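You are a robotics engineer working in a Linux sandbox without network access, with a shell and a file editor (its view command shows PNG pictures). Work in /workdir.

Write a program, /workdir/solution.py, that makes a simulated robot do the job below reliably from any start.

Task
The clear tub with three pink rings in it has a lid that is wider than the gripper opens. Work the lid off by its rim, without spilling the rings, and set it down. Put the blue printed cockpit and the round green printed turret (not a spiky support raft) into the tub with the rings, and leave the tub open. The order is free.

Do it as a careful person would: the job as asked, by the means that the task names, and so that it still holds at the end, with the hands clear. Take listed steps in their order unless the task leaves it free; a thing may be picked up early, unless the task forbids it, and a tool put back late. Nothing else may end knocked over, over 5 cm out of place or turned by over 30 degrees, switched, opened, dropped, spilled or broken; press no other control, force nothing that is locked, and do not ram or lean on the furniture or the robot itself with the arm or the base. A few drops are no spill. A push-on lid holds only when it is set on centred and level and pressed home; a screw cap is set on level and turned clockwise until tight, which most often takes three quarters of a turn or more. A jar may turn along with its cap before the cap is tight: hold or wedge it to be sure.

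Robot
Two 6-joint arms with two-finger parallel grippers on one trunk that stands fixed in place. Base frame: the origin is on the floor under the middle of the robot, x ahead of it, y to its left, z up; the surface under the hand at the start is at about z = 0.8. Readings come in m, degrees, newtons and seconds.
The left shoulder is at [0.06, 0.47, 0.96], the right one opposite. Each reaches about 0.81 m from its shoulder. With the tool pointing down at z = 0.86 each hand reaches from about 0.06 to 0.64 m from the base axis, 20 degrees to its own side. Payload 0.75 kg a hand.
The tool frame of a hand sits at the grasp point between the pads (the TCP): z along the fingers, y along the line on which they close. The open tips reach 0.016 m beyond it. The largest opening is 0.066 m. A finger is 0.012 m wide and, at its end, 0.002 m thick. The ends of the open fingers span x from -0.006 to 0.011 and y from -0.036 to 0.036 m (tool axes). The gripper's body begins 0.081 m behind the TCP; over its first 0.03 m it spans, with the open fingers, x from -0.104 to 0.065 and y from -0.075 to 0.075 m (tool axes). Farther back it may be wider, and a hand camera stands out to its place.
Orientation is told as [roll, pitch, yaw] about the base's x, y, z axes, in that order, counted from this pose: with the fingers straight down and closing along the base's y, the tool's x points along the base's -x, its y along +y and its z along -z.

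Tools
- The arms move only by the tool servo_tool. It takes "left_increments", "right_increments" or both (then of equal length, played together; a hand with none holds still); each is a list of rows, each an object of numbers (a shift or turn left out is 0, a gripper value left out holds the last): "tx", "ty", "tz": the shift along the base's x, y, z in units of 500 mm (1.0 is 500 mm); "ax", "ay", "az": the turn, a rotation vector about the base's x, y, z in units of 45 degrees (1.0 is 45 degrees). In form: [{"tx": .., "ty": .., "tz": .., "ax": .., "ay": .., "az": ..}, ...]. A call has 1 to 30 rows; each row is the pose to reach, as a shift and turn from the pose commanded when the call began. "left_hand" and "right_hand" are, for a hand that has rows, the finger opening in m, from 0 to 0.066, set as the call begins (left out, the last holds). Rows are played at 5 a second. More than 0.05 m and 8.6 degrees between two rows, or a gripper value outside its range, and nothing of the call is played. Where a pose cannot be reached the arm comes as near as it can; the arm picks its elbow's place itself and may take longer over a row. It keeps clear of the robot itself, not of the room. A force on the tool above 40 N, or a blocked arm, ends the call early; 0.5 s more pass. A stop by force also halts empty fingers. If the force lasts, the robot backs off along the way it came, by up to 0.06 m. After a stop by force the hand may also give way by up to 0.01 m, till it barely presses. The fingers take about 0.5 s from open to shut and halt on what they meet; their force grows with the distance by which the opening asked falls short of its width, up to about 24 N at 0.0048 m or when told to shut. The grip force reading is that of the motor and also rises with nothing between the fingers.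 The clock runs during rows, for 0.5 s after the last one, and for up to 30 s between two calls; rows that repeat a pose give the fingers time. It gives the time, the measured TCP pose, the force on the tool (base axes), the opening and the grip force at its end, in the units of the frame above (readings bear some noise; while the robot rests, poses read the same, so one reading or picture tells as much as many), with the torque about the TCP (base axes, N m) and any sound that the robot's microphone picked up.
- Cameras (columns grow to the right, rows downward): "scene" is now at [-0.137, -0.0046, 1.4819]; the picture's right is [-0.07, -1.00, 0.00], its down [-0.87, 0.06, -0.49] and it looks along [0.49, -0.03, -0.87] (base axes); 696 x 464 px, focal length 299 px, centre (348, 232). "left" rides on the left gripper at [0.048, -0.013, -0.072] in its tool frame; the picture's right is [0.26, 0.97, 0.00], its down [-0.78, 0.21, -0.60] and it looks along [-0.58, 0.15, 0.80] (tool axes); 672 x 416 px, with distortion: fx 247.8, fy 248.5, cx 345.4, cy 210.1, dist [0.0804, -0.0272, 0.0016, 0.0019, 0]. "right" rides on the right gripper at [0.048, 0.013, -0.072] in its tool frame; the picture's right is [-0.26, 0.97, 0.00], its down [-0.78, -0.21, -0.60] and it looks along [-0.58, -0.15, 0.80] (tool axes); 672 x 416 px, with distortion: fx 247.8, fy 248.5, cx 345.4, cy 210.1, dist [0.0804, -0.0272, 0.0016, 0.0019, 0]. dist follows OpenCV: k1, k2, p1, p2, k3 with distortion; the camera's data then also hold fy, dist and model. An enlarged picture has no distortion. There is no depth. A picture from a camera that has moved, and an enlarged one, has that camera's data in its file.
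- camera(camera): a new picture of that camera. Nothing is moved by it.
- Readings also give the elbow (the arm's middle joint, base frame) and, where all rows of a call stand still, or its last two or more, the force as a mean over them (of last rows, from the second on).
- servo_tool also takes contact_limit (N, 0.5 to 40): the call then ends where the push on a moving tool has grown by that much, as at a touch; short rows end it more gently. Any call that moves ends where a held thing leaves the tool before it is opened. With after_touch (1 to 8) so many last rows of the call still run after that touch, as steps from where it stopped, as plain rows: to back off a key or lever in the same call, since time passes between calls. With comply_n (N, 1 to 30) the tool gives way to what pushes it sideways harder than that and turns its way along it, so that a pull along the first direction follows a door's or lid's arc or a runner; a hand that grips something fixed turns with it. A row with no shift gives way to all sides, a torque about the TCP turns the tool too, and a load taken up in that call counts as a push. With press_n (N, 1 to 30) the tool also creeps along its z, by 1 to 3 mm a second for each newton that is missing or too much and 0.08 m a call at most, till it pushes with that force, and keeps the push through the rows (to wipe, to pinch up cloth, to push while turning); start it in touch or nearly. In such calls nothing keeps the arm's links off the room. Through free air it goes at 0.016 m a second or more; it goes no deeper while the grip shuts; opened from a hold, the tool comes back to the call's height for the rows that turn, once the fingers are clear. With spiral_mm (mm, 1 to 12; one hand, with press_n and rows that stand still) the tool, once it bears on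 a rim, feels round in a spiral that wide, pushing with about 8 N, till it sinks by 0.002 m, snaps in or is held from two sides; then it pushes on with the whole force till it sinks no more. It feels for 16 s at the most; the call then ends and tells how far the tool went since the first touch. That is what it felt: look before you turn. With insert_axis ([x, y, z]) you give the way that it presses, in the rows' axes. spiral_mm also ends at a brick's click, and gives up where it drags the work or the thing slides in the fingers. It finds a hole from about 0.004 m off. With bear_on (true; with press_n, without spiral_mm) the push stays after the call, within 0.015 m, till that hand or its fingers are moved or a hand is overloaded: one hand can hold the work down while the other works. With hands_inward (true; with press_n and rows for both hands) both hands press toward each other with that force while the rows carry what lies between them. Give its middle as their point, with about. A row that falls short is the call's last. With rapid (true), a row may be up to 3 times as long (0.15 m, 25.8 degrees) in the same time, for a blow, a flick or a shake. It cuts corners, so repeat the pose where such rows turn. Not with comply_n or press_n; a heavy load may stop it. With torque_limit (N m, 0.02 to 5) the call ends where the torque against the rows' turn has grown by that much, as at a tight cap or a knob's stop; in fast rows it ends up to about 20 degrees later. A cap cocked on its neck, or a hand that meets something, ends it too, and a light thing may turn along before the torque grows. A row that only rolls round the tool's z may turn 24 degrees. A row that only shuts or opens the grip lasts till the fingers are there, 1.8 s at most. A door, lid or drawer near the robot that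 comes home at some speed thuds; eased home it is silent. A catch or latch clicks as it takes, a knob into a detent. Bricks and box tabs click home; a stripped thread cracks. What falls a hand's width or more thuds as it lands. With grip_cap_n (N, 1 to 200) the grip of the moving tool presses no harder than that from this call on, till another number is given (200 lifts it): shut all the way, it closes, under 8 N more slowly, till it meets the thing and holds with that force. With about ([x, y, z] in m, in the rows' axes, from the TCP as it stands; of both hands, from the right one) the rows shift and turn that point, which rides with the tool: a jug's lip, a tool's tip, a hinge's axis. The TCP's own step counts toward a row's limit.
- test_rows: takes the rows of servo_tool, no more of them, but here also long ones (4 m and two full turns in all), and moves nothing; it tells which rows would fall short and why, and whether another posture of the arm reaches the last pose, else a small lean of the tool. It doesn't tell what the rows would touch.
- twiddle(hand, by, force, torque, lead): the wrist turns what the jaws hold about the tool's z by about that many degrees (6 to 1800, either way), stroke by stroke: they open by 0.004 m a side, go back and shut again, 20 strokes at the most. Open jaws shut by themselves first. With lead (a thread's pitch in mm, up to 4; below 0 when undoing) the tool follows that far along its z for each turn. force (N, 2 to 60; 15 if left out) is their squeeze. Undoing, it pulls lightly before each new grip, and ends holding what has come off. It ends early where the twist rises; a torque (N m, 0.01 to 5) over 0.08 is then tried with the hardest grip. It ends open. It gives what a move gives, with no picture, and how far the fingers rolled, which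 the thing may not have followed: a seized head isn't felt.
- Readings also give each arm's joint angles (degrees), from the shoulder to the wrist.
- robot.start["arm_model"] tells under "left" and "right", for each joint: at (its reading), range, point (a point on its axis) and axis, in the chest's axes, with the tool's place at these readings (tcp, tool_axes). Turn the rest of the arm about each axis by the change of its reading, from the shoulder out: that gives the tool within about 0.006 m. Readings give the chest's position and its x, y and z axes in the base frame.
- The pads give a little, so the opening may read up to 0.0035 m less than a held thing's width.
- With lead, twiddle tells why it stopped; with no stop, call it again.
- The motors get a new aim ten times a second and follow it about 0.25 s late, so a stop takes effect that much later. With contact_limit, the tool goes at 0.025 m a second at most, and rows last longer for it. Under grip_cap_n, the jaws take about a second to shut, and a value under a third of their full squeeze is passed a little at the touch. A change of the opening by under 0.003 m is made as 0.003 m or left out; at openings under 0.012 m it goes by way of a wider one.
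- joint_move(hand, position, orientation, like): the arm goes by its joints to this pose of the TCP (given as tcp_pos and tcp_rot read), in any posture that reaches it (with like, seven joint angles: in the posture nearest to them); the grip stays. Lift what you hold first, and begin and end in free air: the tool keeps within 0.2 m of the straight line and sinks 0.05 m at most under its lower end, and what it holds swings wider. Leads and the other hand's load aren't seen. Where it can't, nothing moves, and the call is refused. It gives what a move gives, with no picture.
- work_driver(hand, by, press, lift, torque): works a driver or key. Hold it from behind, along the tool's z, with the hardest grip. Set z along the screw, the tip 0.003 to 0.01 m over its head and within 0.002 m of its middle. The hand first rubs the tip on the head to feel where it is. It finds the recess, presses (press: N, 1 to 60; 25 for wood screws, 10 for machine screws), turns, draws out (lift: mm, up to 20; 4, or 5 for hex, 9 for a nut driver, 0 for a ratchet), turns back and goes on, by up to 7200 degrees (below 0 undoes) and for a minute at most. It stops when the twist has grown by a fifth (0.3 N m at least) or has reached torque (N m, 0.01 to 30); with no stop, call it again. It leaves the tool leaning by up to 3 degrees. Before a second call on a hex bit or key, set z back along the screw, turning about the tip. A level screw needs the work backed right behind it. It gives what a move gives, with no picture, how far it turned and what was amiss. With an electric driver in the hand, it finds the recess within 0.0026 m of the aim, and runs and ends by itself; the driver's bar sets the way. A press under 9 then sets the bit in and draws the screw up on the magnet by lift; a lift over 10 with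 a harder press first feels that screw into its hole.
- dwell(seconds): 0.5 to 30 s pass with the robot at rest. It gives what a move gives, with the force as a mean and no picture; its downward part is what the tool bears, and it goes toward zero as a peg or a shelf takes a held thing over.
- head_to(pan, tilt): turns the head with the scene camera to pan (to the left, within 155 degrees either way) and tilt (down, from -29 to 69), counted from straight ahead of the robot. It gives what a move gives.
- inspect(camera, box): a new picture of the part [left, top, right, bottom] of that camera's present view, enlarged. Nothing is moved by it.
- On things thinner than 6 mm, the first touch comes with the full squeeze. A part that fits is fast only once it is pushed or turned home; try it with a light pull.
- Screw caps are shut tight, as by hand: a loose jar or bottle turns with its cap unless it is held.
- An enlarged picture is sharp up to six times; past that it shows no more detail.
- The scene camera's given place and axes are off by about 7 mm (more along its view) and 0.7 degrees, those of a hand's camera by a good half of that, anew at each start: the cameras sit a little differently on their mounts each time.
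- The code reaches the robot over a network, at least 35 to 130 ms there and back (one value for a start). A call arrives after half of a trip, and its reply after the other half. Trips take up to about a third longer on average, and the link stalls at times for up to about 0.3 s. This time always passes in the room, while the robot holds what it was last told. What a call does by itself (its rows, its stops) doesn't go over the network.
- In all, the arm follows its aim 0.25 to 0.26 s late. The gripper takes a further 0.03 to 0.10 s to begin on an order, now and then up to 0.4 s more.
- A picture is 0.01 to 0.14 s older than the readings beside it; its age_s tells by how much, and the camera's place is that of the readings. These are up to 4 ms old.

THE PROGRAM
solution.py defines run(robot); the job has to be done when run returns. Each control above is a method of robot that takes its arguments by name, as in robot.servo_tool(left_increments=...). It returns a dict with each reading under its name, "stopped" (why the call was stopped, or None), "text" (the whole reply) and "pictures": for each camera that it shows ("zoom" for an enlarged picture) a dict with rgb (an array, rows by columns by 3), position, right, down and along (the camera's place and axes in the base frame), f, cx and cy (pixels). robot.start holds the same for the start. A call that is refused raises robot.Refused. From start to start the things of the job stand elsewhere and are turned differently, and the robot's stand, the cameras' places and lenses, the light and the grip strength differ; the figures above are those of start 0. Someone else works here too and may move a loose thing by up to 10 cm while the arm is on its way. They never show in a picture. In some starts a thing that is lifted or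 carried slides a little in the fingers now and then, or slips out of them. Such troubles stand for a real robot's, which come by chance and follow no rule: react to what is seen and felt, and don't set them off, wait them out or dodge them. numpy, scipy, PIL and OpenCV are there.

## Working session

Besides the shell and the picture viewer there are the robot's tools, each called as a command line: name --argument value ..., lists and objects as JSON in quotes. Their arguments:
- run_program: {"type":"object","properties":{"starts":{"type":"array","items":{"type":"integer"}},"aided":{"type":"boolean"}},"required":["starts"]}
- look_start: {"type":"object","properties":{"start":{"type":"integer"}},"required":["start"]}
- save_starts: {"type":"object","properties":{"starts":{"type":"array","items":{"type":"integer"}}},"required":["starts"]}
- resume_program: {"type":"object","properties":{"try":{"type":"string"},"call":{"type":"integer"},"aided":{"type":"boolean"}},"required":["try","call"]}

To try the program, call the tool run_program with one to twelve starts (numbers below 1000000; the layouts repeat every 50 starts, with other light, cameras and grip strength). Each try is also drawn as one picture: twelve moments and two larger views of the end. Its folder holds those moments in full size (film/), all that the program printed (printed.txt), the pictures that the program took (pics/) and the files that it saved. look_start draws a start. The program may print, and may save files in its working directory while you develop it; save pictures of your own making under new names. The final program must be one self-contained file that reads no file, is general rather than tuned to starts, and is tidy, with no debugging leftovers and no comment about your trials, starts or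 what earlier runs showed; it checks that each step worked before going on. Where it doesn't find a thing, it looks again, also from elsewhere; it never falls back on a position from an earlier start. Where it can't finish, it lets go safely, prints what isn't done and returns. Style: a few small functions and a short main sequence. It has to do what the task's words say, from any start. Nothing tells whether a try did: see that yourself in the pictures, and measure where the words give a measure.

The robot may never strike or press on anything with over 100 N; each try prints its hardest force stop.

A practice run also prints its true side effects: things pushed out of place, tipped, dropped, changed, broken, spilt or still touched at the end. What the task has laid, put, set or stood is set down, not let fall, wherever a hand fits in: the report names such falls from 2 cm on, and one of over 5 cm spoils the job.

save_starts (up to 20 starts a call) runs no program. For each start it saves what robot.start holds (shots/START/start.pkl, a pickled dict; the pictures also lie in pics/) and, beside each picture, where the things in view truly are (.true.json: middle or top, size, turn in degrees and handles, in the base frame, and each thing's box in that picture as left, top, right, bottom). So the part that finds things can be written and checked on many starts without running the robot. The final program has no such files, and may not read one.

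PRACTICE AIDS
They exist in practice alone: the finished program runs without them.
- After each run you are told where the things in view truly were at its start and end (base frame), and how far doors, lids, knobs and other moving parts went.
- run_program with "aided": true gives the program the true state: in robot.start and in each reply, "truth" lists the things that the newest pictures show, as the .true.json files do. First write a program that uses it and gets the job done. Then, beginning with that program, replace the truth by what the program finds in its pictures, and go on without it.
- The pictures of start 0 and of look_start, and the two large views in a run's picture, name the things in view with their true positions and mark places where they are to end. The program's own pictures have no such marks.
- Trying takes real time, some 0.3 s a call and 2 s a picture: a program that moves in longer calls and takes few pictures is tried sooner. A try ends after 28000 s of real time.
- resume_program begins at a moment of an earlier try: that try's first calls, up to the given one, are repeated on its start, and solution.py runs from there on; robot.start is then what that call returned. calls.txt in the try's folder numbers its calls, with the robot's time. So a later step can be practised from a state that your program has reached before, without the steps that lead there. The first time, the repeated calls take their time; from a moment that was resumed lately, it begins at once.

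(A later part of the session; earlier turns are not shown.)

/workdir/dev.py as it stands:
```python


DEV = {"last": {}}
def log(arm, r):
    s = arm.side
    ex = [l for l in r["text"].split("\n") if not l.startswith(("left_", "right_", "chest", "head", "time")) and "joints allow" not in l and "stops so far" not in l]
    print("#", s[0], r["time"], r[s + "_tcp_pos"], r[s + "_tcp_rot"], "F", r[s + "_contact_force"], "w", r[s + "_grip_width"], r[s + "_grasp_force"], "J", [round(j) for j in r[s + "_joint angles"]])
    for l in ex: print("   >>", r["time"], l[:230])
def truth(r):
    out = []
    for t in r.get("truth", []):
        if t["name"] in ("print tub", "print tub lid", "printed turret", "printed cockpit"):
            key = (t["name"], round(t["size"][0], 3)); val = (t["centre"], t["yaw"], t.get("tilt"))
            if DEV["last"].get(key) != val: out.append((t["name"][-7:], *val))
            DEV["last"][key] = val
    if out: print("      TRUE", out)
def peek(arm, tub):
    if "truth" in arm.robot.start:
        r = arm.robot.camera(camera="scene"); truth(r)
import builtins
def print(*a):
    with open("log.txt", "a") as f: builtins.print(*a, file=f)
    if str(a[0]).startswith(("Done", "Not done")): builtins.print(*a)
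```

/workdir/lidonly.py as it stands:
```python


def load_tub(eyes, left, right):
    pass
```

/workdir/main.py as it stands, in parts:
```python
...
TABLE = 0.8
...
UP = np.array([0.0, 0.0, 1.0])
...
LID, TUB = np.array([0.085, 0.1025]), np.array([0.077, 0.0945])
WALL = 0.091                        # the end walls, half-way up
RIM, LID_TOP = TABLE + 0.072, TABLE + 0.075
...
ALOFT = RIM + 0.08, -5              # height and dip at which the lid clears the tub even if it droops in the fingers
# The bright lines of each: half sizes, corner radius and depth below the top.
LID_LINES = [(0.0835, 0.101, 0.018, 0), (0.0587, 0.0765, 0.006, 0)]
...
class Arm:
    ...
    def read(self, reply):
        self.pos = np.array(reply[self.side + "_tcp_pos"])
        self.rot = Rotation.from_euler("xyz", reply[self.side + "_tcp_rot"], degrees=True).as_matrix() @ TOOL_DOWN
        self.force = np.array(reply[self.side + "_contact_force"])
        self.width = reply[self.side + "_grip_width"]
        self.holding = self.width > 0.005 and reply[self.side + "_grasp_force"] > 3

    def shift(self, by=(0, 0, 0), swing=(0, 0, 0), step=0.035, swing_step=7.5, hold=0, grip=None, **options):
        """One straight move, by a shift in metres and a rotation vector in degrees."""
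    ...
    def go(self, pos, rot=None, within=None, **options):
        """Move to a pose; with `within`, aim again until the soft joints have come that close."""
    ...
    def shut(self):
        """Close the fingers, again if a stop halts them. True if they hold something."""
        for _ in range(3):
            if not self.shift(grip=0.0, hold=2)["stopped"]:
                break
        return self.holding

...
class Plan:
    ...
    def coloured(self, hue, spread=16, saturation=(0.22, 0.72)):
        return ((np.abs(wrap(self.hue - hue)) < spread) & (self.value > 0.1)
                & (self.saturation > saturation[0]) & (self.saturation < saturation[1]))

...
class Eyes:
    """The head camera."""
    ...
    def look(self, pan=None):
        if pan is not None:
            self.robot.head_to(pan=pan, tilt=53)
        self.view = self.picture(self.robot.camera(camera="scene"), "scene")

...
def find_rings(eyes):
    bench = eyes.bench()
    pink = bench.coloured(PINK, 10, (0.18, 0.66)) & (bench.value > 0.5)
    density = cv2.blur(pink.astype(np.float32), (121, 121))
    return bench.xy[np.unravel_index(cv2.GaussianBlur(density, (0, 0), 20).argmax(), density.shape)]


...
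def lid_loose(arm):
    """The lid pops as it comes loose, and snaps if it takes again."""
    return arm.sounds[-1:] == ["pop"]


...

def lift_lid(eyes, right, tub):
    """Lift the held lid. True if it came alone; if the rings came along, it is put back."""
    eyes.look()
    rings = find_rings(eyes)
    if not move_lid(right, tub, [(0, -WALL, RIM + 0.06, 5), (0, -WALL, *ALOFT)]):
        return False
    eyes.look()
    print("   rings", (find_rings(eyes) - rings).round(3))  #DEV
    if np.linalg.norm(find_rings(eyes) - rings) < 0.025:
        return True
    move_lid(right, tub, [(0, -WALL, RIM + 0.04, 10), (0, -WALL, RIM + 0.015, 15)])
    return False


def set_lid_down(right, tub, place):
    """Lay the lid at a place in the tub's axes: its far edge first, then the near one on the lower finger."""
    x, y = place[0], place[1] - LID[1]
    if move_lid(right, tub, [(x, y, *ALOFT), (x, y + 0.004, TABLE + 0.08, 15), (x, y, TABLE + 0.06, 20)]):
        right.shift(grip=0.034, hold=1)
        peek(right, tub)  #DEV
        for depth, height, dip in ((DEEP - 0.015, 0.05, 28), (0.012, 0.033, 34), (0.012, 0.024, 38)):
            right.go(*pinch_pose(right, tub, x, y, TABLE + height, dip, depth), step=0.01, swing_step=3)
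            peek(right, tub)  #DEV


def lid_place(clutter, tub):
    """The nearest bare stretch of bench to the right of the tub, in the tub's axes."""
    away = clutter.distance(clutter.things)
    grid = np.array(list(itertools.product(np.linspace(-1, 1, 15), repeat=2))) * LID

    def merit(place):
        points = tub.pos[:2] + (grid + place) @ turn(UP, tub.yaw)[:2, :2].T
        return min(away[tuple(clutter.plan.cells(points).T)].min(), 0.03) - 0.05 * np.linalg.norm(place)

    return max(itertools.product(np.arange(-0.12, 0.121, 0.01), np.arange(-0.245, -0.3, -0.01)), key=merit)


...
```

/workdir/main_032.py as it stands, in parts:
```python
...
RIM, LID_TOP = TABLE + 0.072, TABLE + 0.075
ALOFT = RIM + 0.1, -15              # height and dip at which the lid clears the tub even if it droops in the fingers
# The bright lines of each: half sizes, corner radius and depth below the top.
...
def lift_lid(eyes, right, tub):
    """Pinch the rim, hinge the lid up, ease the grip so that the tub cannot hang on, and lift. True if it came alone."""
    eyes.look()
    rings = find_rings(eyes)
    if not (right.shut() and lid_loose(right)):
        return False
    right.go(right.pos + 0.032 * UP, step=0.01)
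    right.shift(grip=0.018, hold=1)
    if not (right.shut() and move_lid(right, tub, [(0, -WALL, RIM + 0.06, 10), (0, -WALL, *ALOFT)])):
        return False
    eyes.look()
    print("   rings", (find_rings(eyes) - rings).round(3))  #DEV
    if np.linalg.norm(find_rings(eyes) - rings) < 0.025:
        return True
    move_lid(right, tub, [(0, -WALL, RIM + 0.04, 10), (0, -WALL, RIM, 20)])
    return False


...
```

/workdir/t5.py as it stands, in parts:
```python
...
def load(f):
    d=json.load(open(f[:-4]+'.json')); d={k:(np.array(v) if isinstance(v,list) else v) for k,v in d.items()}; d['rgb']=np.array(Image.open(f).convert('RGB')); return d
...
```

View /workdir/runs/033_start153/film.png

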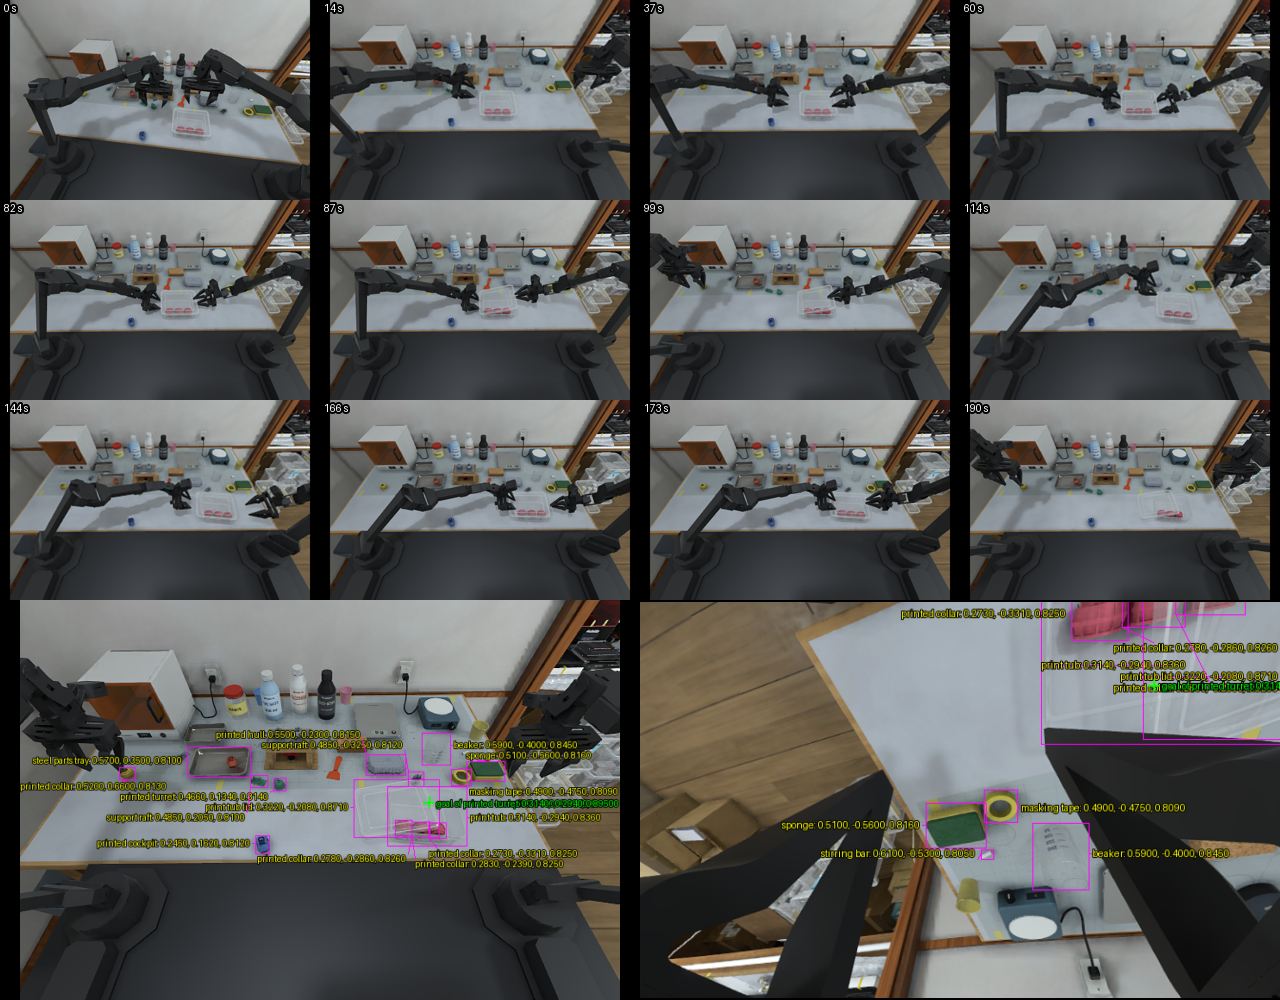

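```bash
cd /workdir && cp main.py main_deep.py && cp main_032.py main.py && python - <<'E'
s=open('main.py').read()
s=s.replace("ALOFT = RIM + 0.1, -15              #","ALOFT = RIM + 0.155, -10            #")
open('main.py','w').write(s)
E
cat > droop.py <<'E'


_move = move_lid
def move_lid(right, tub, poses):
    if len(poses) == 2 and poses[1][2:] == ALOFT:
        _move(right, tub, poses[:1])
        right.shift(grip=0.0, grip_cap_n=1.0, hold=4)
        peek(right, tub)
        ok = _move(right, tub, poses[1:])
        right.shift(grip=0.0, grip_cap_n=200, hold=4)
        peek(right, tub)
        return ok
    return _move(right, tub, poses)
E
cat main.py dev.py lidonly.py droop.py > solution.py; python -c "import solution"
```

```text
(no output)
```

run_program --starts '[160,153]' --aided true

```text
start 160: the program ran to its end; ended at 121 s after 98 calls; force stops 0; side effects: print tub was pushed out of place; picture: runs/034_start160/film.png
truly, at the start (base frame, m): print tub middle [0.43, -0.2, 0.836], turned -90.0 degrees; printed cockpit middle [0.336, 0.071, 0.812], turned -162.0 degrees; printed turret middle [0.557, -0.052, 0.814], turned -82.0 degrees; printed collar middle [0.394, -0.149, 0.825], turned -91.0 degrees; print tub lid middle [0.43, -0.2, 0.87], turned -90.0 degrees; printed collar middle [0.393, -0.201, 0.825], turned -91.0 degrees; printed collar middle [0.393, -0.253, 0.825], turned -91.0 degrees; support raft middle [0.585, 0.105, 0.81], turned -110.0 degrees; turret print middle [0.69, 0.032, 0.921], turned -90.0 degrees; cockpit print middle [0.69, -0.03, 0.918], turned -90.0 degrees; loaded build plate middle [0.69, 0.0, 0.856], turned -90.0 degrees
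truly, at the end (base frame, m): print tub middle [0.424, -0.321, 0.836], turned -88.0 degrees; printed cockpit middle [0.336, 0.071, 0.812], turned -162.0 degrees; printed turret middle [0.557, -0.052, 0.814], turned -82.0 degrees; print tub lid middle [0.428, -0.459, 0.849], turned -88.0 degrees; printed collar middle [0.389, -0.376, 0.825], turned -89.0 degrees; printed collar middle [0.388, -0.323, 0.825], turned -89.0 degrees; printed collar middle [0.386, -0.271, 0.825], turned -89.0 degrees; support raft middle [0.585, -0.425, 0.812], turned -50.0 degrees; masking tape middle [0.59, -0.575, 0.809], turned -90.0 degrees
truly, parts that move: kitchen scale tare button slides from 0 (shut) to 2 (open) mm: -0 at the start, -0 to -0 on the way, -0 at the end; stirrer knob turns from 0 (shut) to 180 (open) degrees: 0 at the start, 0 to 0 on the way, 0 at the end
Not done: both parts are in the open tub, but I do not see the lid lying flat on the bench

start 153: the program ran to its end; ended at 118 s after 95 calls; force stops 0; side effects: none; picture: runs/034_start153/film.png
truly, at the start (base frame, m): print tub middle [0.33, -0.1, 0.836], turned -90.0 degrees; printed cockpit middle [0.245, 0.162, 0.812], turned -73.0 degrees; printed turret middle [0.466, 0.134, 0.814], turned 128.0 degrees; print tub lid middle [0.33, -0.1, 0.87], turned -90.0 degrees; printed collar middle [0.293, -0.101, 0.825], turned -91.0 degrees; printed collar middle [0.294, -0.049, 0.825], turned -91.0 degrees; printed collar middle [0.293, -0.153, 0.825], turned -91.0 degrees; support raft middle [0.485, 0.205, 0.81], turned -110.0 degrees; cockpit print middle [0.59, 0.07, 0.918], turned -90.0 degrees; turret print middle [0.59, 0.132, 0.921], turned -90.0 degrees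; loaded build plate middle [0.59, 0.1, 0.856], turned -90.0 degrees; plastic scraper middle [0.548, -0.06, 0.803], turned -15.0 degrees; printed hull middle [0.55, -0.23, 0.815], turned -90.0 degrees; support raft middle [0.485, -0.325, 0.812], turned -50.0 degrees; printed cockpit middle [0.57, 0.31, 0.814], turned -70.0 degrees
truly, at the end (base frame, m): print tub middle [0.334, -0.099, 0.836], turned -89.0 degrees; printed cockpit middle [0.245, 0.162, 0.812], turned -73.0 degrees; printed turret middle [0.466, 0.134, 0.814], turned 128.0 degrees; print tub lid middle [0.343, -0.344, 0.805], turned -89.0 degrees; masking tape middle [0.49, -0.475, 0.809], turned -90.0 degrees; support raft middle [0.485, -0.325, 0.812], turned -50.0 degrees; sponge middle [0.51, -0.56, 0.816]; beaker middle [0.59, -0.4, 0.845], turned -90.0 degrees; printed collar middle [0.298, -0.154, 0.825], turned -90.0 degrees; steel parts tray middle [0.57, 0.35, 0.81], turned -88.0 degrees; support raft middle [0.485, 0.205, 0.81], turned -110.0 degrees; printed cockpit middle [0.57, 0.31, 0.814], turned -70.0 degrees; printed collar middle [0.52, 0.66, 0.813], turned -50.0 degrees; stirring bar middle [0.61, -0.53, 0.805], turned -70.0 degrees; printed collar middle [0.298, -0.101, 0.825], turned -90.0 degrees; printed hull middle [0.55, -0.23, 0.815], turned -90.0 degrees
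truly, parts that move: kitchen scale tare button slides from 0 (shut) to 2 (open) mm: -0 at the start, -0 to -0 on the way, -0 at the end; stirrer knob turns from 0 (shut) to 180 (open) degrees: 0 at the start, 0 to 0 on the way, 0 at the end
Done: the lid is off and set down, and the cockpit and the turret are in the tub.
```

```bash
cd /workdir && cat > lid.sh <<'E'
for d in "$@"; do echo == $d; awk '/popped True/{f=1} f&&/^# l/{g=1} g&&!/^# l/' runs/$d/log.txt | head -${N:-40} | sed -E "s/ J \[.*//; s/ F \[[^]]*\]//; s/^ *TRUE/   /; s/'//g" | cut -c1-130; done
E
N=30 ./lid.sh 034_start160 034_start153
```

```text
== 034_start160
# r 91.3 [0.4305, -0.3007, 0.8793] [69.9, 0.3, 2.9] w 0.0134 27.8
# r 92.6 [0.4303, -0.3001, 0.9014] [69.9, 1.9, 2.6] w 0.0117 28.0
# r 94.2 [0.4301, -0.3002, 0.9018] [69.9, 1.9, 2.6] w 0.0176 0.0
# r 95.5 [0.4299, -0.3001, 0.9025] [70.0, 1.9, 2.7] w 0.0114 27.9
# r 96.9 [0.4299, -0.3021, 0.9344] [79.5, 0.3, 3.0] w 0.0101 27.9
    [(int tub, [0.429, -0.198, 0.836], -90.0, 0), (tub lid, [0.429, -0.2, 0.915], -91.0, 10)]
# r 98.5 [0.4304, -0.3023, 0.9365] [79.9, -0.1, 3.0] w 0.0108 2.4
    [(tub lid, [0.43, -0.201, 0.908], -91.0, 16)]
# r 101.0 [0.435, -0.3058, 1.0262] [99.8, 0.1, 2.1] w 0.0068 22.6
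    [(tub lid, [0.434, -0.235, 0.951], -91.0, 50)]
# r 102.6 [0.4348, -0.306, 1.0269] [99.8, 0.0, 2.2] w 0.0068 22.2
   rings [-0.005  0.005]
# r 106.8 [0.4326, -0.5261, 1.0391] [100.3, -1.2, 2.8] w 0.0062 20.7
   >> 106.8 right hand out of reach, approached as far as the arm can: row 16 (row 16: joint 5 at its end (1 is at the shoulder); 
    [(int tub, [0.424, -0.321, 0.836], -88.0, 0), (tub lid, [0.43, -0.464, 0.957], -93.0, 56)]
# r 109.6 [0.4316, -0.5468, 0.8877] [75.9, -0.2, 3.4] w 0.0108 28.4
    [(int tub, [0.424, -0.322, 0.836], -88.0, 0), (tub lid, [0.428, -0.44, 0.878], -91.0, 4)]
# r 111.5 [0.4336, -0.5559, 0.8542] [65.9, 0.6, 3.0] w 0.0 0.0
   >> 111.5 stopped in row 4 (right hand): the held thing left the tool; the commanded pose is now the measured one
    [(int tub, [0.424, -0.321, 0.836], -88.0, 0), (tub lid, [0.428, -0.459, 0.849], -88.0, 25)]
# r 113.3 [0.4338, -0.5939, 0.8699] [65.7, 0.2, 3.0] w 0.026 0.0
# r 114.9 [0.4339, -0.596, 0.9501] [66.9, 2.0, 3.1] w 0.026 0.1
# r 115.7 [0.4351, -0.5953, 0.9695] [65.4, -0.3, 2.9] w 0.026 0.0
# r 118.0 [0.2856, -0.4512, 1.0731] [-0.6, -0.2, 1.7] w 0.066 0.1
   tub Tub(pos=array([ 0.426, -0.29 ,  0.874]), yaw=np.float64(2.5), score=np.float32(0.1648135), covered=True) Tub(pos=array([ 0.
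   LID 0.111880206 [0.043 0.22  0.   ] 2.5
Not done: both parts are in the open tub, but I do not see the lid lying flat on the bench
== 034_start153
# r 85.5 [0.3512, -0.2091, 0.8884] [70.2, -0.8, 1.7] w 0.0132 32.7
# r 86.9 [0.3495, -0.2096, 0.91] [70.0, 0.9, 1.5] w 0.0121 32.9
# r 87.9 [0.3495, -0.2097, 0.9099] [69.9, 1.6, 1.4] w 0.0181 0.3
# r 89.2 [0.3498, -0.2094, 0.9108] [69.8, 1.1, 1.5] w 0.0117 33.2
# r 90.6 [0.3519, -0.2062, 0.9422] [79.5, 0.0, 1.2] w 0.0101 32.8
    [(int tub, [0.334, -0.099, 0.836], -89.0, 0), (tub lid, [0.335, -0.094, 0.915], -88.0, 12)]
# r 92.3 [0.3517, -0.2064, 0.9429] [79.9, -0.1, 1.0] w 0.0107 3.8
    [(tub lid, [0.334, -0.096, 0.907], -88.0, 17)]
# r 94.4 [0.3511, -0.2078, 1.0319] [99.4, 0.5, 0.7] w 0.0107 3.2
    [(tub lid, [0.335, -0.091, 1.032], -89.0, 6)]
# r 96.0 [0.3516, -0.2078, 1.0335] [99.7, 0.5, 0.5] w 0.0098 33.3
    [(tub lid, [0.335, -0.091, 1.033], -89.0, 6)]
   rings [-0.003  0.009]
# r 100.5 [0.3556, -0.4543, 1.0469] [100.8, -1.6, 1.1] w 0.0099 33.0
    [(tub lid, [0.343, -0.337, 1.049], -88.0, 6)]
# r 103.4 [0.3586, -0.4565, 0.8952] [75.1, -0.1, 1.3] w 0.0099 32.5
    [(tub lid, [0.343, -0.349, 0.85], -88.0, 22)]
# r 105.1 [0.3577, -0.455, 0.864] [66.9, 0.1, 1.6] w 0.0108 33.1
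    [(tub lid, [0.343, -0.343, 0.832], -89.0, 13)]
# r 106.3 [0.3575, -0.4542, 0.863] [66.7, 0.4, 1.5] w 0.0199 0.3
# r 107.5 [0.3562, -0.4547, 0.8456] [58.5, 0.9, 1.5] w 0.0199 0.2
    [(tub lid, [0.342, -0.344, 0.819], -89.0, 7)]
# r 108.8 [0.3573, -0.4554, 0.8348] [51.8, 0.3, 1.2] w 0.0199 0.1
    [(tub lid, [0.343, -0.344, 0.808], -89.0, 1)]
# r 110.7 [0.3561, -0.4922, 0.8466] [51.6, 0.1, 1.4] w 0.0259 0.1
# r 112.6 [0.3589, -0.4946, 0.9662] [51.9, 0.6, 1.3] w 0.0259 0.0
# r 114.6 [0.2828, -0.4509, 1.0624] [-0.5, 0.6, 1.5] w 0.0659 0.1
    [(tub lid, [0.343, -0.344, 0.805], -89.0, 0)]
   tub Tub(pos=array([ 0.322, -0.095,  0.874]), yaw=np.float64(1.0), score=np.float32(0.24364404), covered=True) Tub(pos=array([ 0
   LID 0.40412065 [0.006 0.017 0.   ] 2.0
```

```bash
cd /workdir && cat runs/02[3-8]*/log.txt runs/03[12]*/log.txt | grep "lid place" | sed -E 's/np.float64//g' | python -c "
import sys,collections
print(collections.Counter(tuple(round(v,3)+0 for v in eval(l.split('place')[1])) for l in sys.stdin))"
cat runs/02[6-8]*/log.txt runs/03[12]*/log.txt | grep " rings" | tr -d '[]' | awk '{printf "%.0f,%.0f ", $2*1000,$3*1000}'; echo; N=14 ./lid.sh 028_start153
python - <<'E'
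s=open('main.py').read()
s=s.replace("ALOFT = RIM + 0.155, -10            # height and dip at which the lid clears the tub even if it droops in the fingers\n","")
s=s.replace('''    if not (right.shut() and move_lid(right, tub, [(0, -WALL, RIM + 0.06, 10), (0, -WALL, *ALOFT)])):
''','''    way = [(0, -WALL, RIM + 0.06, 10), (0, -WALL, RIM + 0.06, -3), (0, -WALL - 0.035, RIM + 0.05, -3)]
    if not (right.shut() and move_lid(right, tub, way)):
''')
s=s.replace('''    """Lay the lid at a place in the tub's axes: its far edge first, then the near one on the lower finger."""
    x, y = place[0], place[1] - LID[1] + 0.008
    if move_lid(right, tub, [(x, y, *ALOFT), (x, y + 0.004, TABLE + 0.08, 15), (x, y, TABLE + 0.055, 24)]):
''','''    """Lay the lid at a place in the tub's axes: its far edge first, then the near one on the lower finger.

    It leaves the tub low and level, so that it slides over the rim and cannot hook on should it droop.
    """
    x, y = place[0], place[1] - LID[1] + 0.008
    way = [(0, along, RIM + 0.03, 0) for along in np.linspace(-WALL - 0.07, y, 5)]
    if move_lid(right, tub, way + [(x, y, RIM + 0.03, 5), (x, y, TABLE + 0.08, 15), (x, y, TABLE + 0.055, 24)]):
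''')
open('main.py','w').write(s)
E
cat > droop.py <<'E'


_move = move_lid
def move_lid(right, tub, poses):
    if len(poses) > 5:
        right.shift(grip=0.016, hold=4)
        peek(right, tub)
        right.shift(grip=0.0, grip_cap_n=1.0, hold=6)
        ok = _move(right, tub, poses[:5])
        right.shift(grip=0.0, grip_cap_n=200, hold=4)
        return ok and _move(right, tub, poses[5:])
    return _move(right, tub, poses)
E
cat main.py dev.py lidonly.py droop.py > solution.py; python -c "import solution"
```

```text
Counter({(0.0, -0.23): 50, (0.0, -0.245): 12, (-0.02, -0.23): 1, (-0.03, -0.23): 1, (-0.06, -0.23): 1})
-3,8 -3,8 -5,4 -2,9 -3,8 -4,12 -4,9 -3,7 -3,8 -4,10 -3,7 -3,7 -4,5 -3,7 -2,7 -3,7 -3,5 -4,10 -3,3 -3,7 -3,7 -4,8 -4,6 -3,8 -4,7 -4,2 -4,7 -3,3 -4,5 -4,10 -3,7 -5,5 -2,7 -4,8 -3,6 -4,4 -4,9 -5,-8 -3,10 -3,3 -4,6 -4,9 -4,4 
== 028_start153
# r 89.6 [0.3495, -0.2103, 0.8886] [70.2, -1.0, -0.6] w 0.0133 32.4
# r 90.9 [0.3473, -0.2102, 0.9105] [70.2, 1.0, -0.7] w 0.0121 33.1
# r 92.1 [0.3472, -0.2106, 0.9101] [69.5, 1.0, -0.7] w 0.0181 0.1
# r 93.5 [0.3477, -0.2105, 0.9109] [69.7, 0.7, -0.8] w 0.0117 32.8
# r 94.9 [0.3486, -0.2072, 0.9434] [79.5, -0.4, -0.5] w 0.01 33.1
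# r 96.2 [0.3466, -0.2089, 0.9746] [90.5, -1.2, -0.3] w 0.01 32.9
   rings [-0.003  0.008]
# r 100.5 [0.3496, -0.4397, 0.9631] [90.8, 0.0, -1.0] w 0.0098 32.6
# r 102.3 [0.3515, -0.4423, 0.8938] [75.4, -0.1, -0.5] w 0.0106 32.5
# r 104.2 [0.3501, -0.4414, 0.8615] [66.3, 1.0, -0.3] w 0.0 25.7
   >> 104.2 stopped in row 4 (right hand): the held thing left the tool; the commanded pose is now the measured one
# r 105.9 [0.3503, -0.4796, 0.8737] [66.5, 1.1, -0.3] w 0.026 0.0
# r 107.5 [0.3502, -0.4813, 0.9584] [67.2, 2.6, -0.3] w 0.026 0.1
# r 109.9 [0.283, -0.4504, 1.0622] [-0.5, 0.8, 1.7] w 0.066 0.0
```

run_program --starts '[160,153]' --aided true

```text
start 160: the program ran to its end; ended at 131 s after 111 calls; force stops 0; side effects: print tub was pushed out of place; picture: runs/035_start160/film.png
truly, at the start (base frame, m): print tub middle [0.43, -0.2, 0.836], turned -90.0 degrees; printed cockpit middle [0.336, 0.071, 0.812], turned -162.0 degrees; printed turret middle [0.557, -0.052, 0.814], turned -82.0 degrees; printed collar middle [0.394, -0.149, 0.825], turned -91.0 degrees; print tub lid middle [0.43, -0.2, 0.87], turned -90.0 degrees; printed collar middle [0.393, -0.201, 0.825], turned -91.0 degrees; printed collar middle [0.393, -0.253, 0.825], turned -91.0 degrees; support raft middle [0.585, 0.105, 0.81], turned -110.0 degrees; turret print middle [0.69, 0.032, 0.921], turned -90.0 degrees; cockpit print middle [0.69, -0.03, 0.918], turned -90.0 degrees; loaded build plate middle [0.69, 0.0, 0.856], turned -90.0 degrees
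truly, at the end (base frame, m): print tub middle [0.432, -0.256, 0.836], turned -90.0 degrees; printed cockpit middle [0.336, 0.071, 0.812], turned -162.0 degrees; printed turret middle [0.557, -0.052, 0.814], turned -82.0 degrees; print tub lid middle [0.435, -0.418, 0.843], turned -89.0 degrees; printed collar middle [0.394, -0.309, 0.825], turned -91.0 degrees; printed collar middle [0.395, -0.257, 0.825], turned -91.0 degrees; printed collar middle [0.396, -0.205, 0.825], turned -91.0 degrees; support raft middle [0.585, -0.425, 0.812], turned -50.0 degrees; masking tape middle [0.59, -0.575, 0.809], turned -90.0 degrees
truly, parts that move: kitchen scale tare button slides from 0 (shut) to 2 (open) mm: -0 at the start, -0 to -0 on the way, -0 at the end; stirrer knob turns from 0 (shut) to 180 (open) degrees: 0 at the start, 0 to 0 on the way, 0 at the end
Not done: both parts are in the open tub, but I do not see the lid lying flat on the bench

start 153: the program ran to its end; ended at 128 s after 107 calls; force stops 0; side effects: none; picture: runs/035_start153/film.png
truly, at the start (base frame, m): print tub middle [0.33, -0.1, 0.836], turned -90.0 degrees; printed cockpit middle [0.245, 0.162, 0.812], turned -73.0 degrees; printed turret middle [0.466, 0.134, 0.814], turned 128.0 degrees; print tub lid middle [0.33, -0.1, 0.87], turned -90.0 degrees; printed collar middle [0.293, -0.101, 0.825], turned -91.0 degrees; printed collar middle [0.294, -0.049, 0.825], turned -91.0 degrees; printed collar middle [0.293, -0.153, 0.825], turned -91.0 degrees; support raft middle [0.485, 0.205, 0.81], turned -110.0 degrees; cockpit print middle [0.59, 0.07, 0.918], turned -90.0 degrees; turret print middle [0.59, 0.132, 0.921], turned -90.0 degrees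; loaded build plate middle [0.59, 0.1, 0.856], turned -90.0 degrees; plastic scraper middle [0.548, -0.06, 0.803], turned -15.0 degrees; printed hull middle [0.55, -0.23, 0.815], turned -90.0 degrees; support raft middle [0.485, -0.325, 0.812], turned -50.0 degrees; printed cockpit middle [0.57, 0.31, 0.814], turned -70.0 degrees
truly, at the end (base frame, m): print tub middle [0.333, -0.1, 0.836], turned -90.0 degrees; printed cockpit middle [0.245, 0.162, 0.812], turned -73.0 degrees; printed turret middle [0.466, 0.134, 0.814], turned 128.0 degrees; print tub lid middle [0.321, -0.342, 0.805], turned -83.0 degrees; masking tape middle [0.49, -0.475, 0.809], turned -90.0 degrees; support raft middle [0.485, -0.325, 0.812], turned -50.0 degrees; sponge middle [0.51, -0.56, 0.816]; beaker middle [0.59, -0.4, 0.845], turned -90.0 degrees; printed collar middle [0.296, -0.153, 0.825], turned -91.0 degrees; steel parts tray middle [0.57, 0.35, 0.81], turned -88.0 degrees; support raft middle [0.485, 0.205, 0.81], turned -110.0 degrees; printed collar middle [0.52, 0.66, 0.813], turned -50.0 degrees; printed cockpit middle [0.57, 0.31, 0.814], turned -70.0 degrees; stirring bar middle [0.61, -0.53, 0.805], turned -70.0 degrees; printed collar middle [0.297, -0.101, 0.825], turned -91.0 degrees; printed hull middle [0.55, -0.23, 0.815], turned -90.0 degrees
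truly, parts that move: kitchen scale tare button slides from 0 (shut) to 2 (open) mm: -0 at the start, -0 to -0 on the way, -0 at the end; stirrer knob turns from 0 (shut) to 180 (open) degrees: 0 at the start, 0 to 0 on the way, 0 at the end
Done: the lid is off and set down, and the cockpit and the turret are in the tub.
```

```bash
cd /workdir && N=40 ./lid.sh 035_start160 035_start153 | cut -c1-100
```

```text
== 035_start160
# r 94.6 [0.433, -0.299, 0.8808] [70.1, 0.5, 3.6] w 0.0132 28.5
# r 96.0 [0.4333, -0.2988, 0.9074] [69.9, 1.1, 3.3] w 0.0114 27.8
# r 97.5 [0.4332, -0.2989, 0.9077] [69.9, 0.9, 3.4] w 0.0185 0.1
# r 98.9 [0.4331, -0.2989, 0.9076] [69.9, 1.1, 3.3] w 0.0112 28.1
# r 100.3 [0.4329, -0.3021, 0.9408] [79.5, -0.5, 3.9] w 0.0101 28.2
    [(int tub, [0.432, -0.199, 0.836], -90.0, 0), (tub lid, [0.432, -0.199, 0.922], -90.0, 10)]
# r 101.9 [0.4335, -0.3037, 0.9422] [92.9, -1.0, 3.5] w 0.0101 27.7
    [(tub lid, [0.432, -0.2, 0.947], -90.0, 4)]
# r 103.1 [0.4337, -0.3366, 0.9255] [93.4, 0.1, 3.5] w 0.0101 27.9
    [(tub lid, [0.432, -0.233, 0.93], -90.0, 4)]
   rings [-0.003  0.004]
# r 105.4 [0.4339, -0.3374, 0.9251] [93.6, 0.1, 3.6] w 0.0161 0.3
    [(tub lid, [0.432, -0.234, 0.898], -90.0, 14)]
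# r 107.9 [0.434, -0.3379, 0.9256] [93.7, 0.0, 3.8] w 0.011 2.7
# r 109.0 [0.4338, -0.3739, 0.9059] [90.3, 0.0, 3.8] w 0.011 2.9
    [(tub lid, [0.431, -0.268, 0.889], -90.0, 9)]
# r 110.2 [0.4364, -0.4174, 0.9045] [89.6, -0.3, 3.9] w 0.011 2.5
    [(tub lid, [0.433, -0.312, 0.888], -90.0, 9)]
# r 111.7 [0.4362, -0.4639, 0.9053] [90.1, 0.1, 3.6] w 0.011 2.2
    [(tub lid, [0.433, -0.358, 0.889], -90.0, 9)]
# r 112.9 [0.4364, -0.5065, 0.9056] [90.2, 0.1, 3.6] w 0.011 2.0
    [(int tub, [0.432, -0.212, 0.836], -90.0, 0), (tub lid, [0.432, -0.401, 0.889], -90.0, 9)]
# r 114.3 [0.4386, -0.5514, 0.9059] [90.3, -0.1, 4.2] w 0.011 2.2
    [(int tub, [0.432, -0.257, 0.836], -90.0, 0), (tub lid, [0.433, -0.446, 0.889], -90.0, 9)]
# r 115.9 [0.4382, -0.5523, 0.9052] [90.2, 0.0, 4.3] w 0.0099 26.4
# r 116.9 [0.4381, -0.5533, 0.8969] [86.2, 0.6, 3.9] w 0.0101 26.3
    [(int tub, [0.432, -0.258, 0.836], -90.0, 0), (tub lid, [0.433, -0.447, 0.884], -90.0, 6)]
# r 118.3 [0.4374, -0.5545, 0.886] [75.1, 0.2, 3.8] w 0.0106 28.6
    [(int tub, [0.432, -0.257, 0.836], -90.0, 0), (tub lid, [0.432, -0.447, 0.877], -90.0, 4)]
# r 120.3 [0.436, -0.5502, 0.86] [65.7, 0.3, 4.1] w 0.0004 0.1
   >> 120.3 stopped in row 4 (right hand): the held thing left the tool; the commanded pose is now t
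    [(int tub, [0.432, -0.256, 0.836], -90.0, 0), (tub lid, [0.435, -0.418, 0.843], -89.0, 21)]
# r 122.2 [0.4372, -0.5878, 0.8751] [65.5, 0.0, 4.1] w 0.0255 0.0
# r 123.7 [0.4368, -0.5892, 0.9511] [66.7, 1.8, 4.2] w 0.0255 0.0
# r 124.5 [0.438, -0.5887, 0.9687] [65.3, -0.4, 4.0] w 0.0255 0.3
# r 126.9 [0.2844, -0.4519, 1.0723] [-0.8, -0.2, 1.6] w 0.0656 0.0
   tub Tub(pos=array([ 0.435, -0.254,  0.874]), yaw=np.float64(0.0), score=np.float32(0.17207253), c
   LID 0.1375168 [0.067 0.232 0.   ] -90.0
Not done: both parts are in the open tub, but I do not see the lid lying flat on the bench
== 035_start153
# r 87.6 [0.3455, -0.2098, 0.8874] [69.9, -0.5, -1.2] w 0.0135 32.7
# r 89.0 [0.3435, -0.21, 0.912] [69.9, 1.0, -1.3] w 0.0121 33.1
# r 90.2 [0.3434, -0.2101, 0.9121] [69.8, 1.0, -1.2] w 0.0181 0.1
# r 91.5 [0.3436, -0.21, 0.9125] [69.8, 1.0, -1.2] w 0.0117 33.0
# r 93.0 [0.3464, -0.2072, 0.9456] [79.6, -0.6, -0.9] w 0.01 33.2
    [(int tub, [0.333, -0.099, 0.836], -90.0, 0), (tub lid, [0.334, -0.095, 0.919], -89.0, 12)]
# r 94.7 [0.3444, -0.2089, 0.9483] [93.2, -0.8, -1.7] w 0.01 33.4
    [(tub lid, [0.331, -0.094, 0.948], -89.0, 5)]
# r 95.9 [0.3444, -0.2421, 0.9327] [93.5, -0.1, -1.1] w 0.01 32.4
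    [(tub lid, [0.329, -0.127, 0.934], -89.0, 6)]
   rings [-0.003  0.008]
# r 98.1 [0.344, -0.244, 0.9317] [93.6, 0.1, -1.0] w 0.0159 0.4
    [(tub lid, [0.328, -0.129, 0.901], -88.0, 14)]
# r 100.5 [0.3436, -0.244, 0.9313] [93.6, 0.4, -0.9] w 0.0109 3.5
# r 101.7 [0.3429, -0.278, 0.9141] [90.4, -0.1, -0.7] w 0.011 2.9
    [(int tub, [0.333, -0.1, 0.836], -90.0, 0), (tub lid, [0.325, -0.162, 0.891], -87.0, 12)]
# r 103.2 [0.3442, -0.3227, 0.9095] [89.6, 0.0, -1.1] w 0.0109 2.7
    [(tub lid, [0.324, -0.206, 0.889], -85.0, 11)]
# r 104.6 [0.3455, -0.3685, 0.9126] [89.9, -0.2, -1.1] w 0.0109 2.9
    [(tub lid, [0.325, -0.251, 0.893], -85.0, 10)]
# r 105.9 [0.3462, -0.4118, 0.9122] [90.4, 0.0, -1.1] w 0.011 2.6
    [(tub lid, [0.325, -0.294, 0.895], -84.0, 9)]
# r 107.9 [0.3453, -0.459, 0.9116] [89.7, 0.0, -0.9] w 0.0109 2.2
    [(tub lid, [0.324, -0.351, 0.86], -82.0, 28)]
# r 109.6 [0.3454, -0.4592, 0.9115] [89.7, -0.1, -0.9] w 0.0097 32.9
# r 110.5 [0.3469, -0.4601, 0.9076] [86.6, 0.7, -1.2] w 0.0099 33.0
    [(tub lid, [0.324, -0.351, 0.858], -82.0, 27)]
# r 112.0 [0.3451, -0.457, 0.8919] [74.9, 0.4, -0.9] w 0.01 32.7
    [(tub lid, [0.322, -0.346, 0.849], -82.0, 21)]
# r 113.3 [0.345, -0.4566, 0.8684] [65.8, 0.1, -0.5] w 0.0104 33.0
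    [(tub lid, [0.323, -0.342, 0.836], -83.0, 14)]
# r 114.4 [0.3444, -0.4559, 0.8675] [65.6, 0.1, -0.3] w 0.0204 0.7
# r 115.6 [0.3452, -0.4555, 0.8487] [58.1, 0.3, -1.1] w 0.0204 0.1
    [(tub lid, [0.322, -0.342, 0.819], -83.0, 8)]
# r 116.8 [0.3457, -0.4562, 0.8354] [51.9, 0.2, -0.8] w 0.0204 0.2
    [(tub lid, [0.321, -0.342, 0.805], -83.0, 0)]
# r 118.7 [0.3442, -0.4927, 0.8459] [51.8, -0.1, -0.4] w 0.0264 0.1
# r 120.7 [0.347, -0.4956, 0.9669] [52.1, 0.4, -0.7] w 0.0264 0.1
# r 122.7 [0.2818, -0.4519, 1.0621] [-0.6, 0.8, 1.2] w 0.066 0.0
   tub Tub(pos=array([ 0.321, -0.096,  0.874]), yaw=np.float64(1.0), score=np.float32(0.21410295), c
```

```bash
cd /workdir && cat t5.py | head -20; cat > t22.py <<'E'
import sys; sys.path.insert(0,'/workdir')
import numpy as np, cv2, glob, main as m
from t5 import load
class E: 
    bench=m.Eyes.bench
for d in sys.argv[1:]:
    o=[]
    for p in sorted(glob.glob(f'runs/{d}/pics/*_scene.png'))[1:]:
        e=E(); e.view=load(p)
        r=m.find_rings(e)
        b=e.bench(); pink=b.coloured(m.PINK,10,(0.18,0.66))&(b.value>0.5)
        pts=b.xy[pink&(np.linalg.norm(b.xy-r,axis=2)<0.11)]
        o.append(f"{p[-13:-10]}:{r[0]*1000:.0f},{r[1]*1000:.0f}|{pts.mean(0)[0]*1000:.0f},{pts.mean(0)[1]*1000:.0f}({len(pts)//100})")
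    print(d,' '.join(o))
E
python t22.py 035_start153 035_start160 034_start153 032_start208
```

```text
import json, glob, numpy as np, cv2, main as m
from PIL import Image
def load(f):
    d=json.load(open(f[:-4]+'.json')); d={k:(np.array(v) if isinstance(v,list) else v) for k,v in d.items()}; d['rgb']=np.array(Image.open(f).convert('RGB')); return d
if __name__=='__main__':
    cases=[('016_start0',(0.333-0.004,-0.111+0.018)),('016_start4',(0.382,-0.112)),('015_start9',(0.392,-0.151)),('015_start7',(0.382,-0.176))]
    rows=[]
    for z in (0.873,0.803):
        row=[]
        for r,c in cases:
            pic=load(sorted(glob.glob(f'runs/{r}/pics/*zoom.png'))[-1])
            p=m.Plan(pic,np.array([*c,z]),0.14)
            rid=cv2.morphologyEx(p.rgb.min(2), cv2.MORPH_TOPHAT, np.ones((9, 9), np.uint8)); rid=np.clip((rid-np.median(rid))/0.06,0,1)
            row.append(rid[::-1,::-1])
            px=rid[:,110:170].mean(1); py=rid[130:190].mean(0)
            from scipy.signal import find_peaks
            print(r,z,'x',[(i-140,round(float(px[i]),2)) for i in find_peaks(px,0.25)[0].tolist()],'y',[(i-140,round(float(py[i]),2)) for i in find_peaks(py,0.25)[0].tolist()])
        rows.append(np.hstack(row))
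    cv2.imwrite('/tmp/m.png',cv2.resize(np.vstack(rows)*255,None,fx=1.3,fy=1.3))
035_start153 002:303,-100|303,-100(38) 006:303,-100|303,-100(38) 079:307,-106|306,-107(40) 086:302,-103|302,-102(46) 088:304,-98|304,-99(55) 090:304,-98|304,-98(53) 091:304,-98|304,-98(53) 093:307,-103|306,-101(34) 096:306,-88|306,-92(42) 098:305,-92|305,-93(48) 100:304,-95|304,-95(53) 102:304,-98|304,-99(56) 104:304,-99|304,-99(56) 107:304,-99|304,-99(56) 109:304,-98|304,-99(56) 111:304,-99|304,-99(56) 114:304,-98|304,-99(56) 116:304,-98|304,-99(56) 120:304,-99|304,-99(56)
035_start160 002:425,-190|424,-194(25) 006:425,-203|425,-204(31) 088:427,-207|427,-208(27) 095:422,-208|422,-207(46) 097:424,-203|424,-203(50) 099:424,-203|424,-203(51) 100:424,-203|424,-203(51) 102:426,-188|424,-197(23) 105:425,-179|426,-185(30) 107:424,-187|424,-192(41) 109:424,-203|424,-203(51) 111:424,-215|424,-216(51) 113:425,-261|425,-262(51) 116:425,-262|425,-263(51) 118:425,-262|425,-263(51) 120:424,-260|424,-261(52) 126:424,-261|424,-261(51)
034_start153 002:303,-100|303,-100(38) 006:303,-100|303,-100(38) 079:308,-107|308,-107(39) 086:302,-104|302,-103(44) 088:303,-105|303,-104(39) 090:305,-98|305,-98(56) 092:305,-98|305,-98(56) 093:305,-98|305,-98(56) 095:305,-98|305,-98(56) 097:305,-98|305,-98(55) 099:305,-98|305,-98(55) 102:305,-98|305,-98(55) 104:305,-98|305,-98(55) 109:305,-98|305,-98(55)
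032_start208 002:381,-200|380,-202(36) 006:381,-199|380,-201(37) 083:378,-211|378,-212(35) 090:372,-212|372,-210(40) 092:375,-201|375,-202(55) 093:375,-201|375,-202(55) 095:375,-202|375,-203(55) 097:375,-202|375,-203(55) 099:375,-202|375,-203(55) 102:375,-202|375,-203(55) 104:375,-202|375,-203(55) 110:375,-202|375,-203(55) 113:375,-202|375,-203(55) 116:375,-202|375,-203(55) 118:375,-202|375,-203(55) 140:375,-202|374,-203(55) 149:375,-201|374,-202(55) 154:375,-202|375,-203(55) 157:375,-202|375,-203(55) 159:375,-202|375,-203(55) 177:375,-204|375,-204(54) 182:375,-202|375,-203(55) 189:376,-202|376,-202(58) 194:375,-202|375,-202(56) 197:375,-202|375,-203(56) 215:376,-203|375,-203(56) 222:375,-202|375,-202(56) 229:379,-200|378,-201(58) 234:379,-200|378,-201(58)
```

```bash
cd /workdir && python - <<'E'
s=open('main.py').read()
old=s[s.index('def lift_lid('):s.index('def lid_place(')]
new='''def look_for_rings(eyes):
    eyes.look()
    return np.append(find_rings(eyes), 0)


def lift_lid(eyes, right, tub):
    """Pinch the rim, hinge the lid up, ease the grip so that the tub cannot hang on, and lift. True if it came alone."""
    rings = look_for_rings(eyes)
    if not (right.shut() and lid_loose(right)):
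        return False
    right.go(right.pos + 0.032 * UP, step=0.01)
    right.shift(grip=0.018, hold=1)
    if not (right.shut() and move_lid(right, tub, [(0, -WALL, RIM + 0.06, 10), (0, -WALL, *ALOFT)])):
        return False
    print("   rings", (look_for_rings(eyes) - rings).round(3)[:2])  #DEV
    if np.linalg.norm(look_for_rings(eyes) - rings) < 0.03:
        return True
    move_lid(right, tub, [(0, -WALL, RIM + 0.04, 10), (0, -WALL, RIM, 20)])
    return False


def clear_tub(eyes, right, tub, end):
    """Carry the lid sideways off the tub in strides, watching the rings. Returns the tub as it then stands.

    A lid that droops in the fingers hooks on and drags the tub. Resting it on the rim levels it again.
    """
    rings = look_for_rings(eyes)
    for y in np.linspace(-WALL, end, 11)[1:]:
        if not move_lid(right, tub, [(0, y, *ALOFT)]):
            break
        if np.linalg.norm(look_for_rings(eyes) - rings) > 0.008:
            move_lid(right, tub, [(0, y + 0.015, *ALOFT), (0, y + 0.015, RIM + 0.025, 12), (0, y + 0.015, *ALOFT)])
            dragged = look_for_rings(eyes) - rings
            print("   DRAGGED", dragged.round(3)[:2])  #DEV
            tub, rings = tub._replace(pos=tub.pos + dragged), rings + dragged
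    return tub


def set_lid_down(eyes, right, tub, place):
    """Lay the lid at a place in the tub's axes: its far edge first, then the near one on the lower finger."""
    x, y = place[0], place[1] - LID[1] + 0.008
    tub = clear_tub(eyes, right, tub, y)
    if right.holding and move_lid(right, tub, [(x, y, *ALOFT), (x, y + 0.004, TABLE + 0.08, 15), (x, y, TABLE + 0.055, 24)]):
        right.shift(grip=0.02, hold=1)
        move_lid(right, tub, [(x, y, TABLE + 0.035, 32), (x, y, TABLE + 0.02, 38)])


'''
s=s.replace(old,new)
s=s.replace("        set_lid_down(right, tub, place)\n","        set_lid_down(eyes, right, tub, place)\n")
s=s.replace('''# The bright lines of each''','''ALOFT = RIM + 0.07, -4              # the height of the lid's near edge on its way, and the fingers' dip
# The bright lines of each''')
open('main.py','w').write(s)
E
cat > droop.py <<'E'


_move = move_lid
def move_lid(right, tub, poses):
    DEV["n"] = DEV.get("n", 0) + 1
    if DEV["n"] == (4 if tub.pos[0] > 0.4 else 2 if tub.pos[0] > 0.36 else 7):
        right.shift(grip=0.016, hold=4)
        right.shut()
        print("   MY DROOP")
    return _move(right, tub, poses)
E
cat main.py dev.py lidonly.py droop.py > solution.py; python -c "import solution"
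cat > lid.sh <<'E'
for d in "$@"; do echo == $d; awk '/rings/{f=1} f' runs/$d/log.txt | head -${N:-80} | python -c "
import sys,re
o=[]
for l in sys.stdin:
    l=l.strip()
    if l.startswith('# r'):
        m=re.findall(r'-?\d+\.?\d*',l); o.append('\n%s y%.3f z%.3f dip%.0f w%s'%(m[0],float(m[2]),float(m[3]),90-float(m[4]),m[10]))
    elif l.startswith('TRUE'):
        o+=['%s(%.3f,%.3f,t%d)'%(t[0][-3:],t[1][1],t[1][2],t[3]) for t in eval(l[5:]) if 'tub' in t[0]]
    elif l.startswith('tub '): break
    else: o.append(l[:70])
print(' '.join(o))"; done
E
```

```text
(no output)
```

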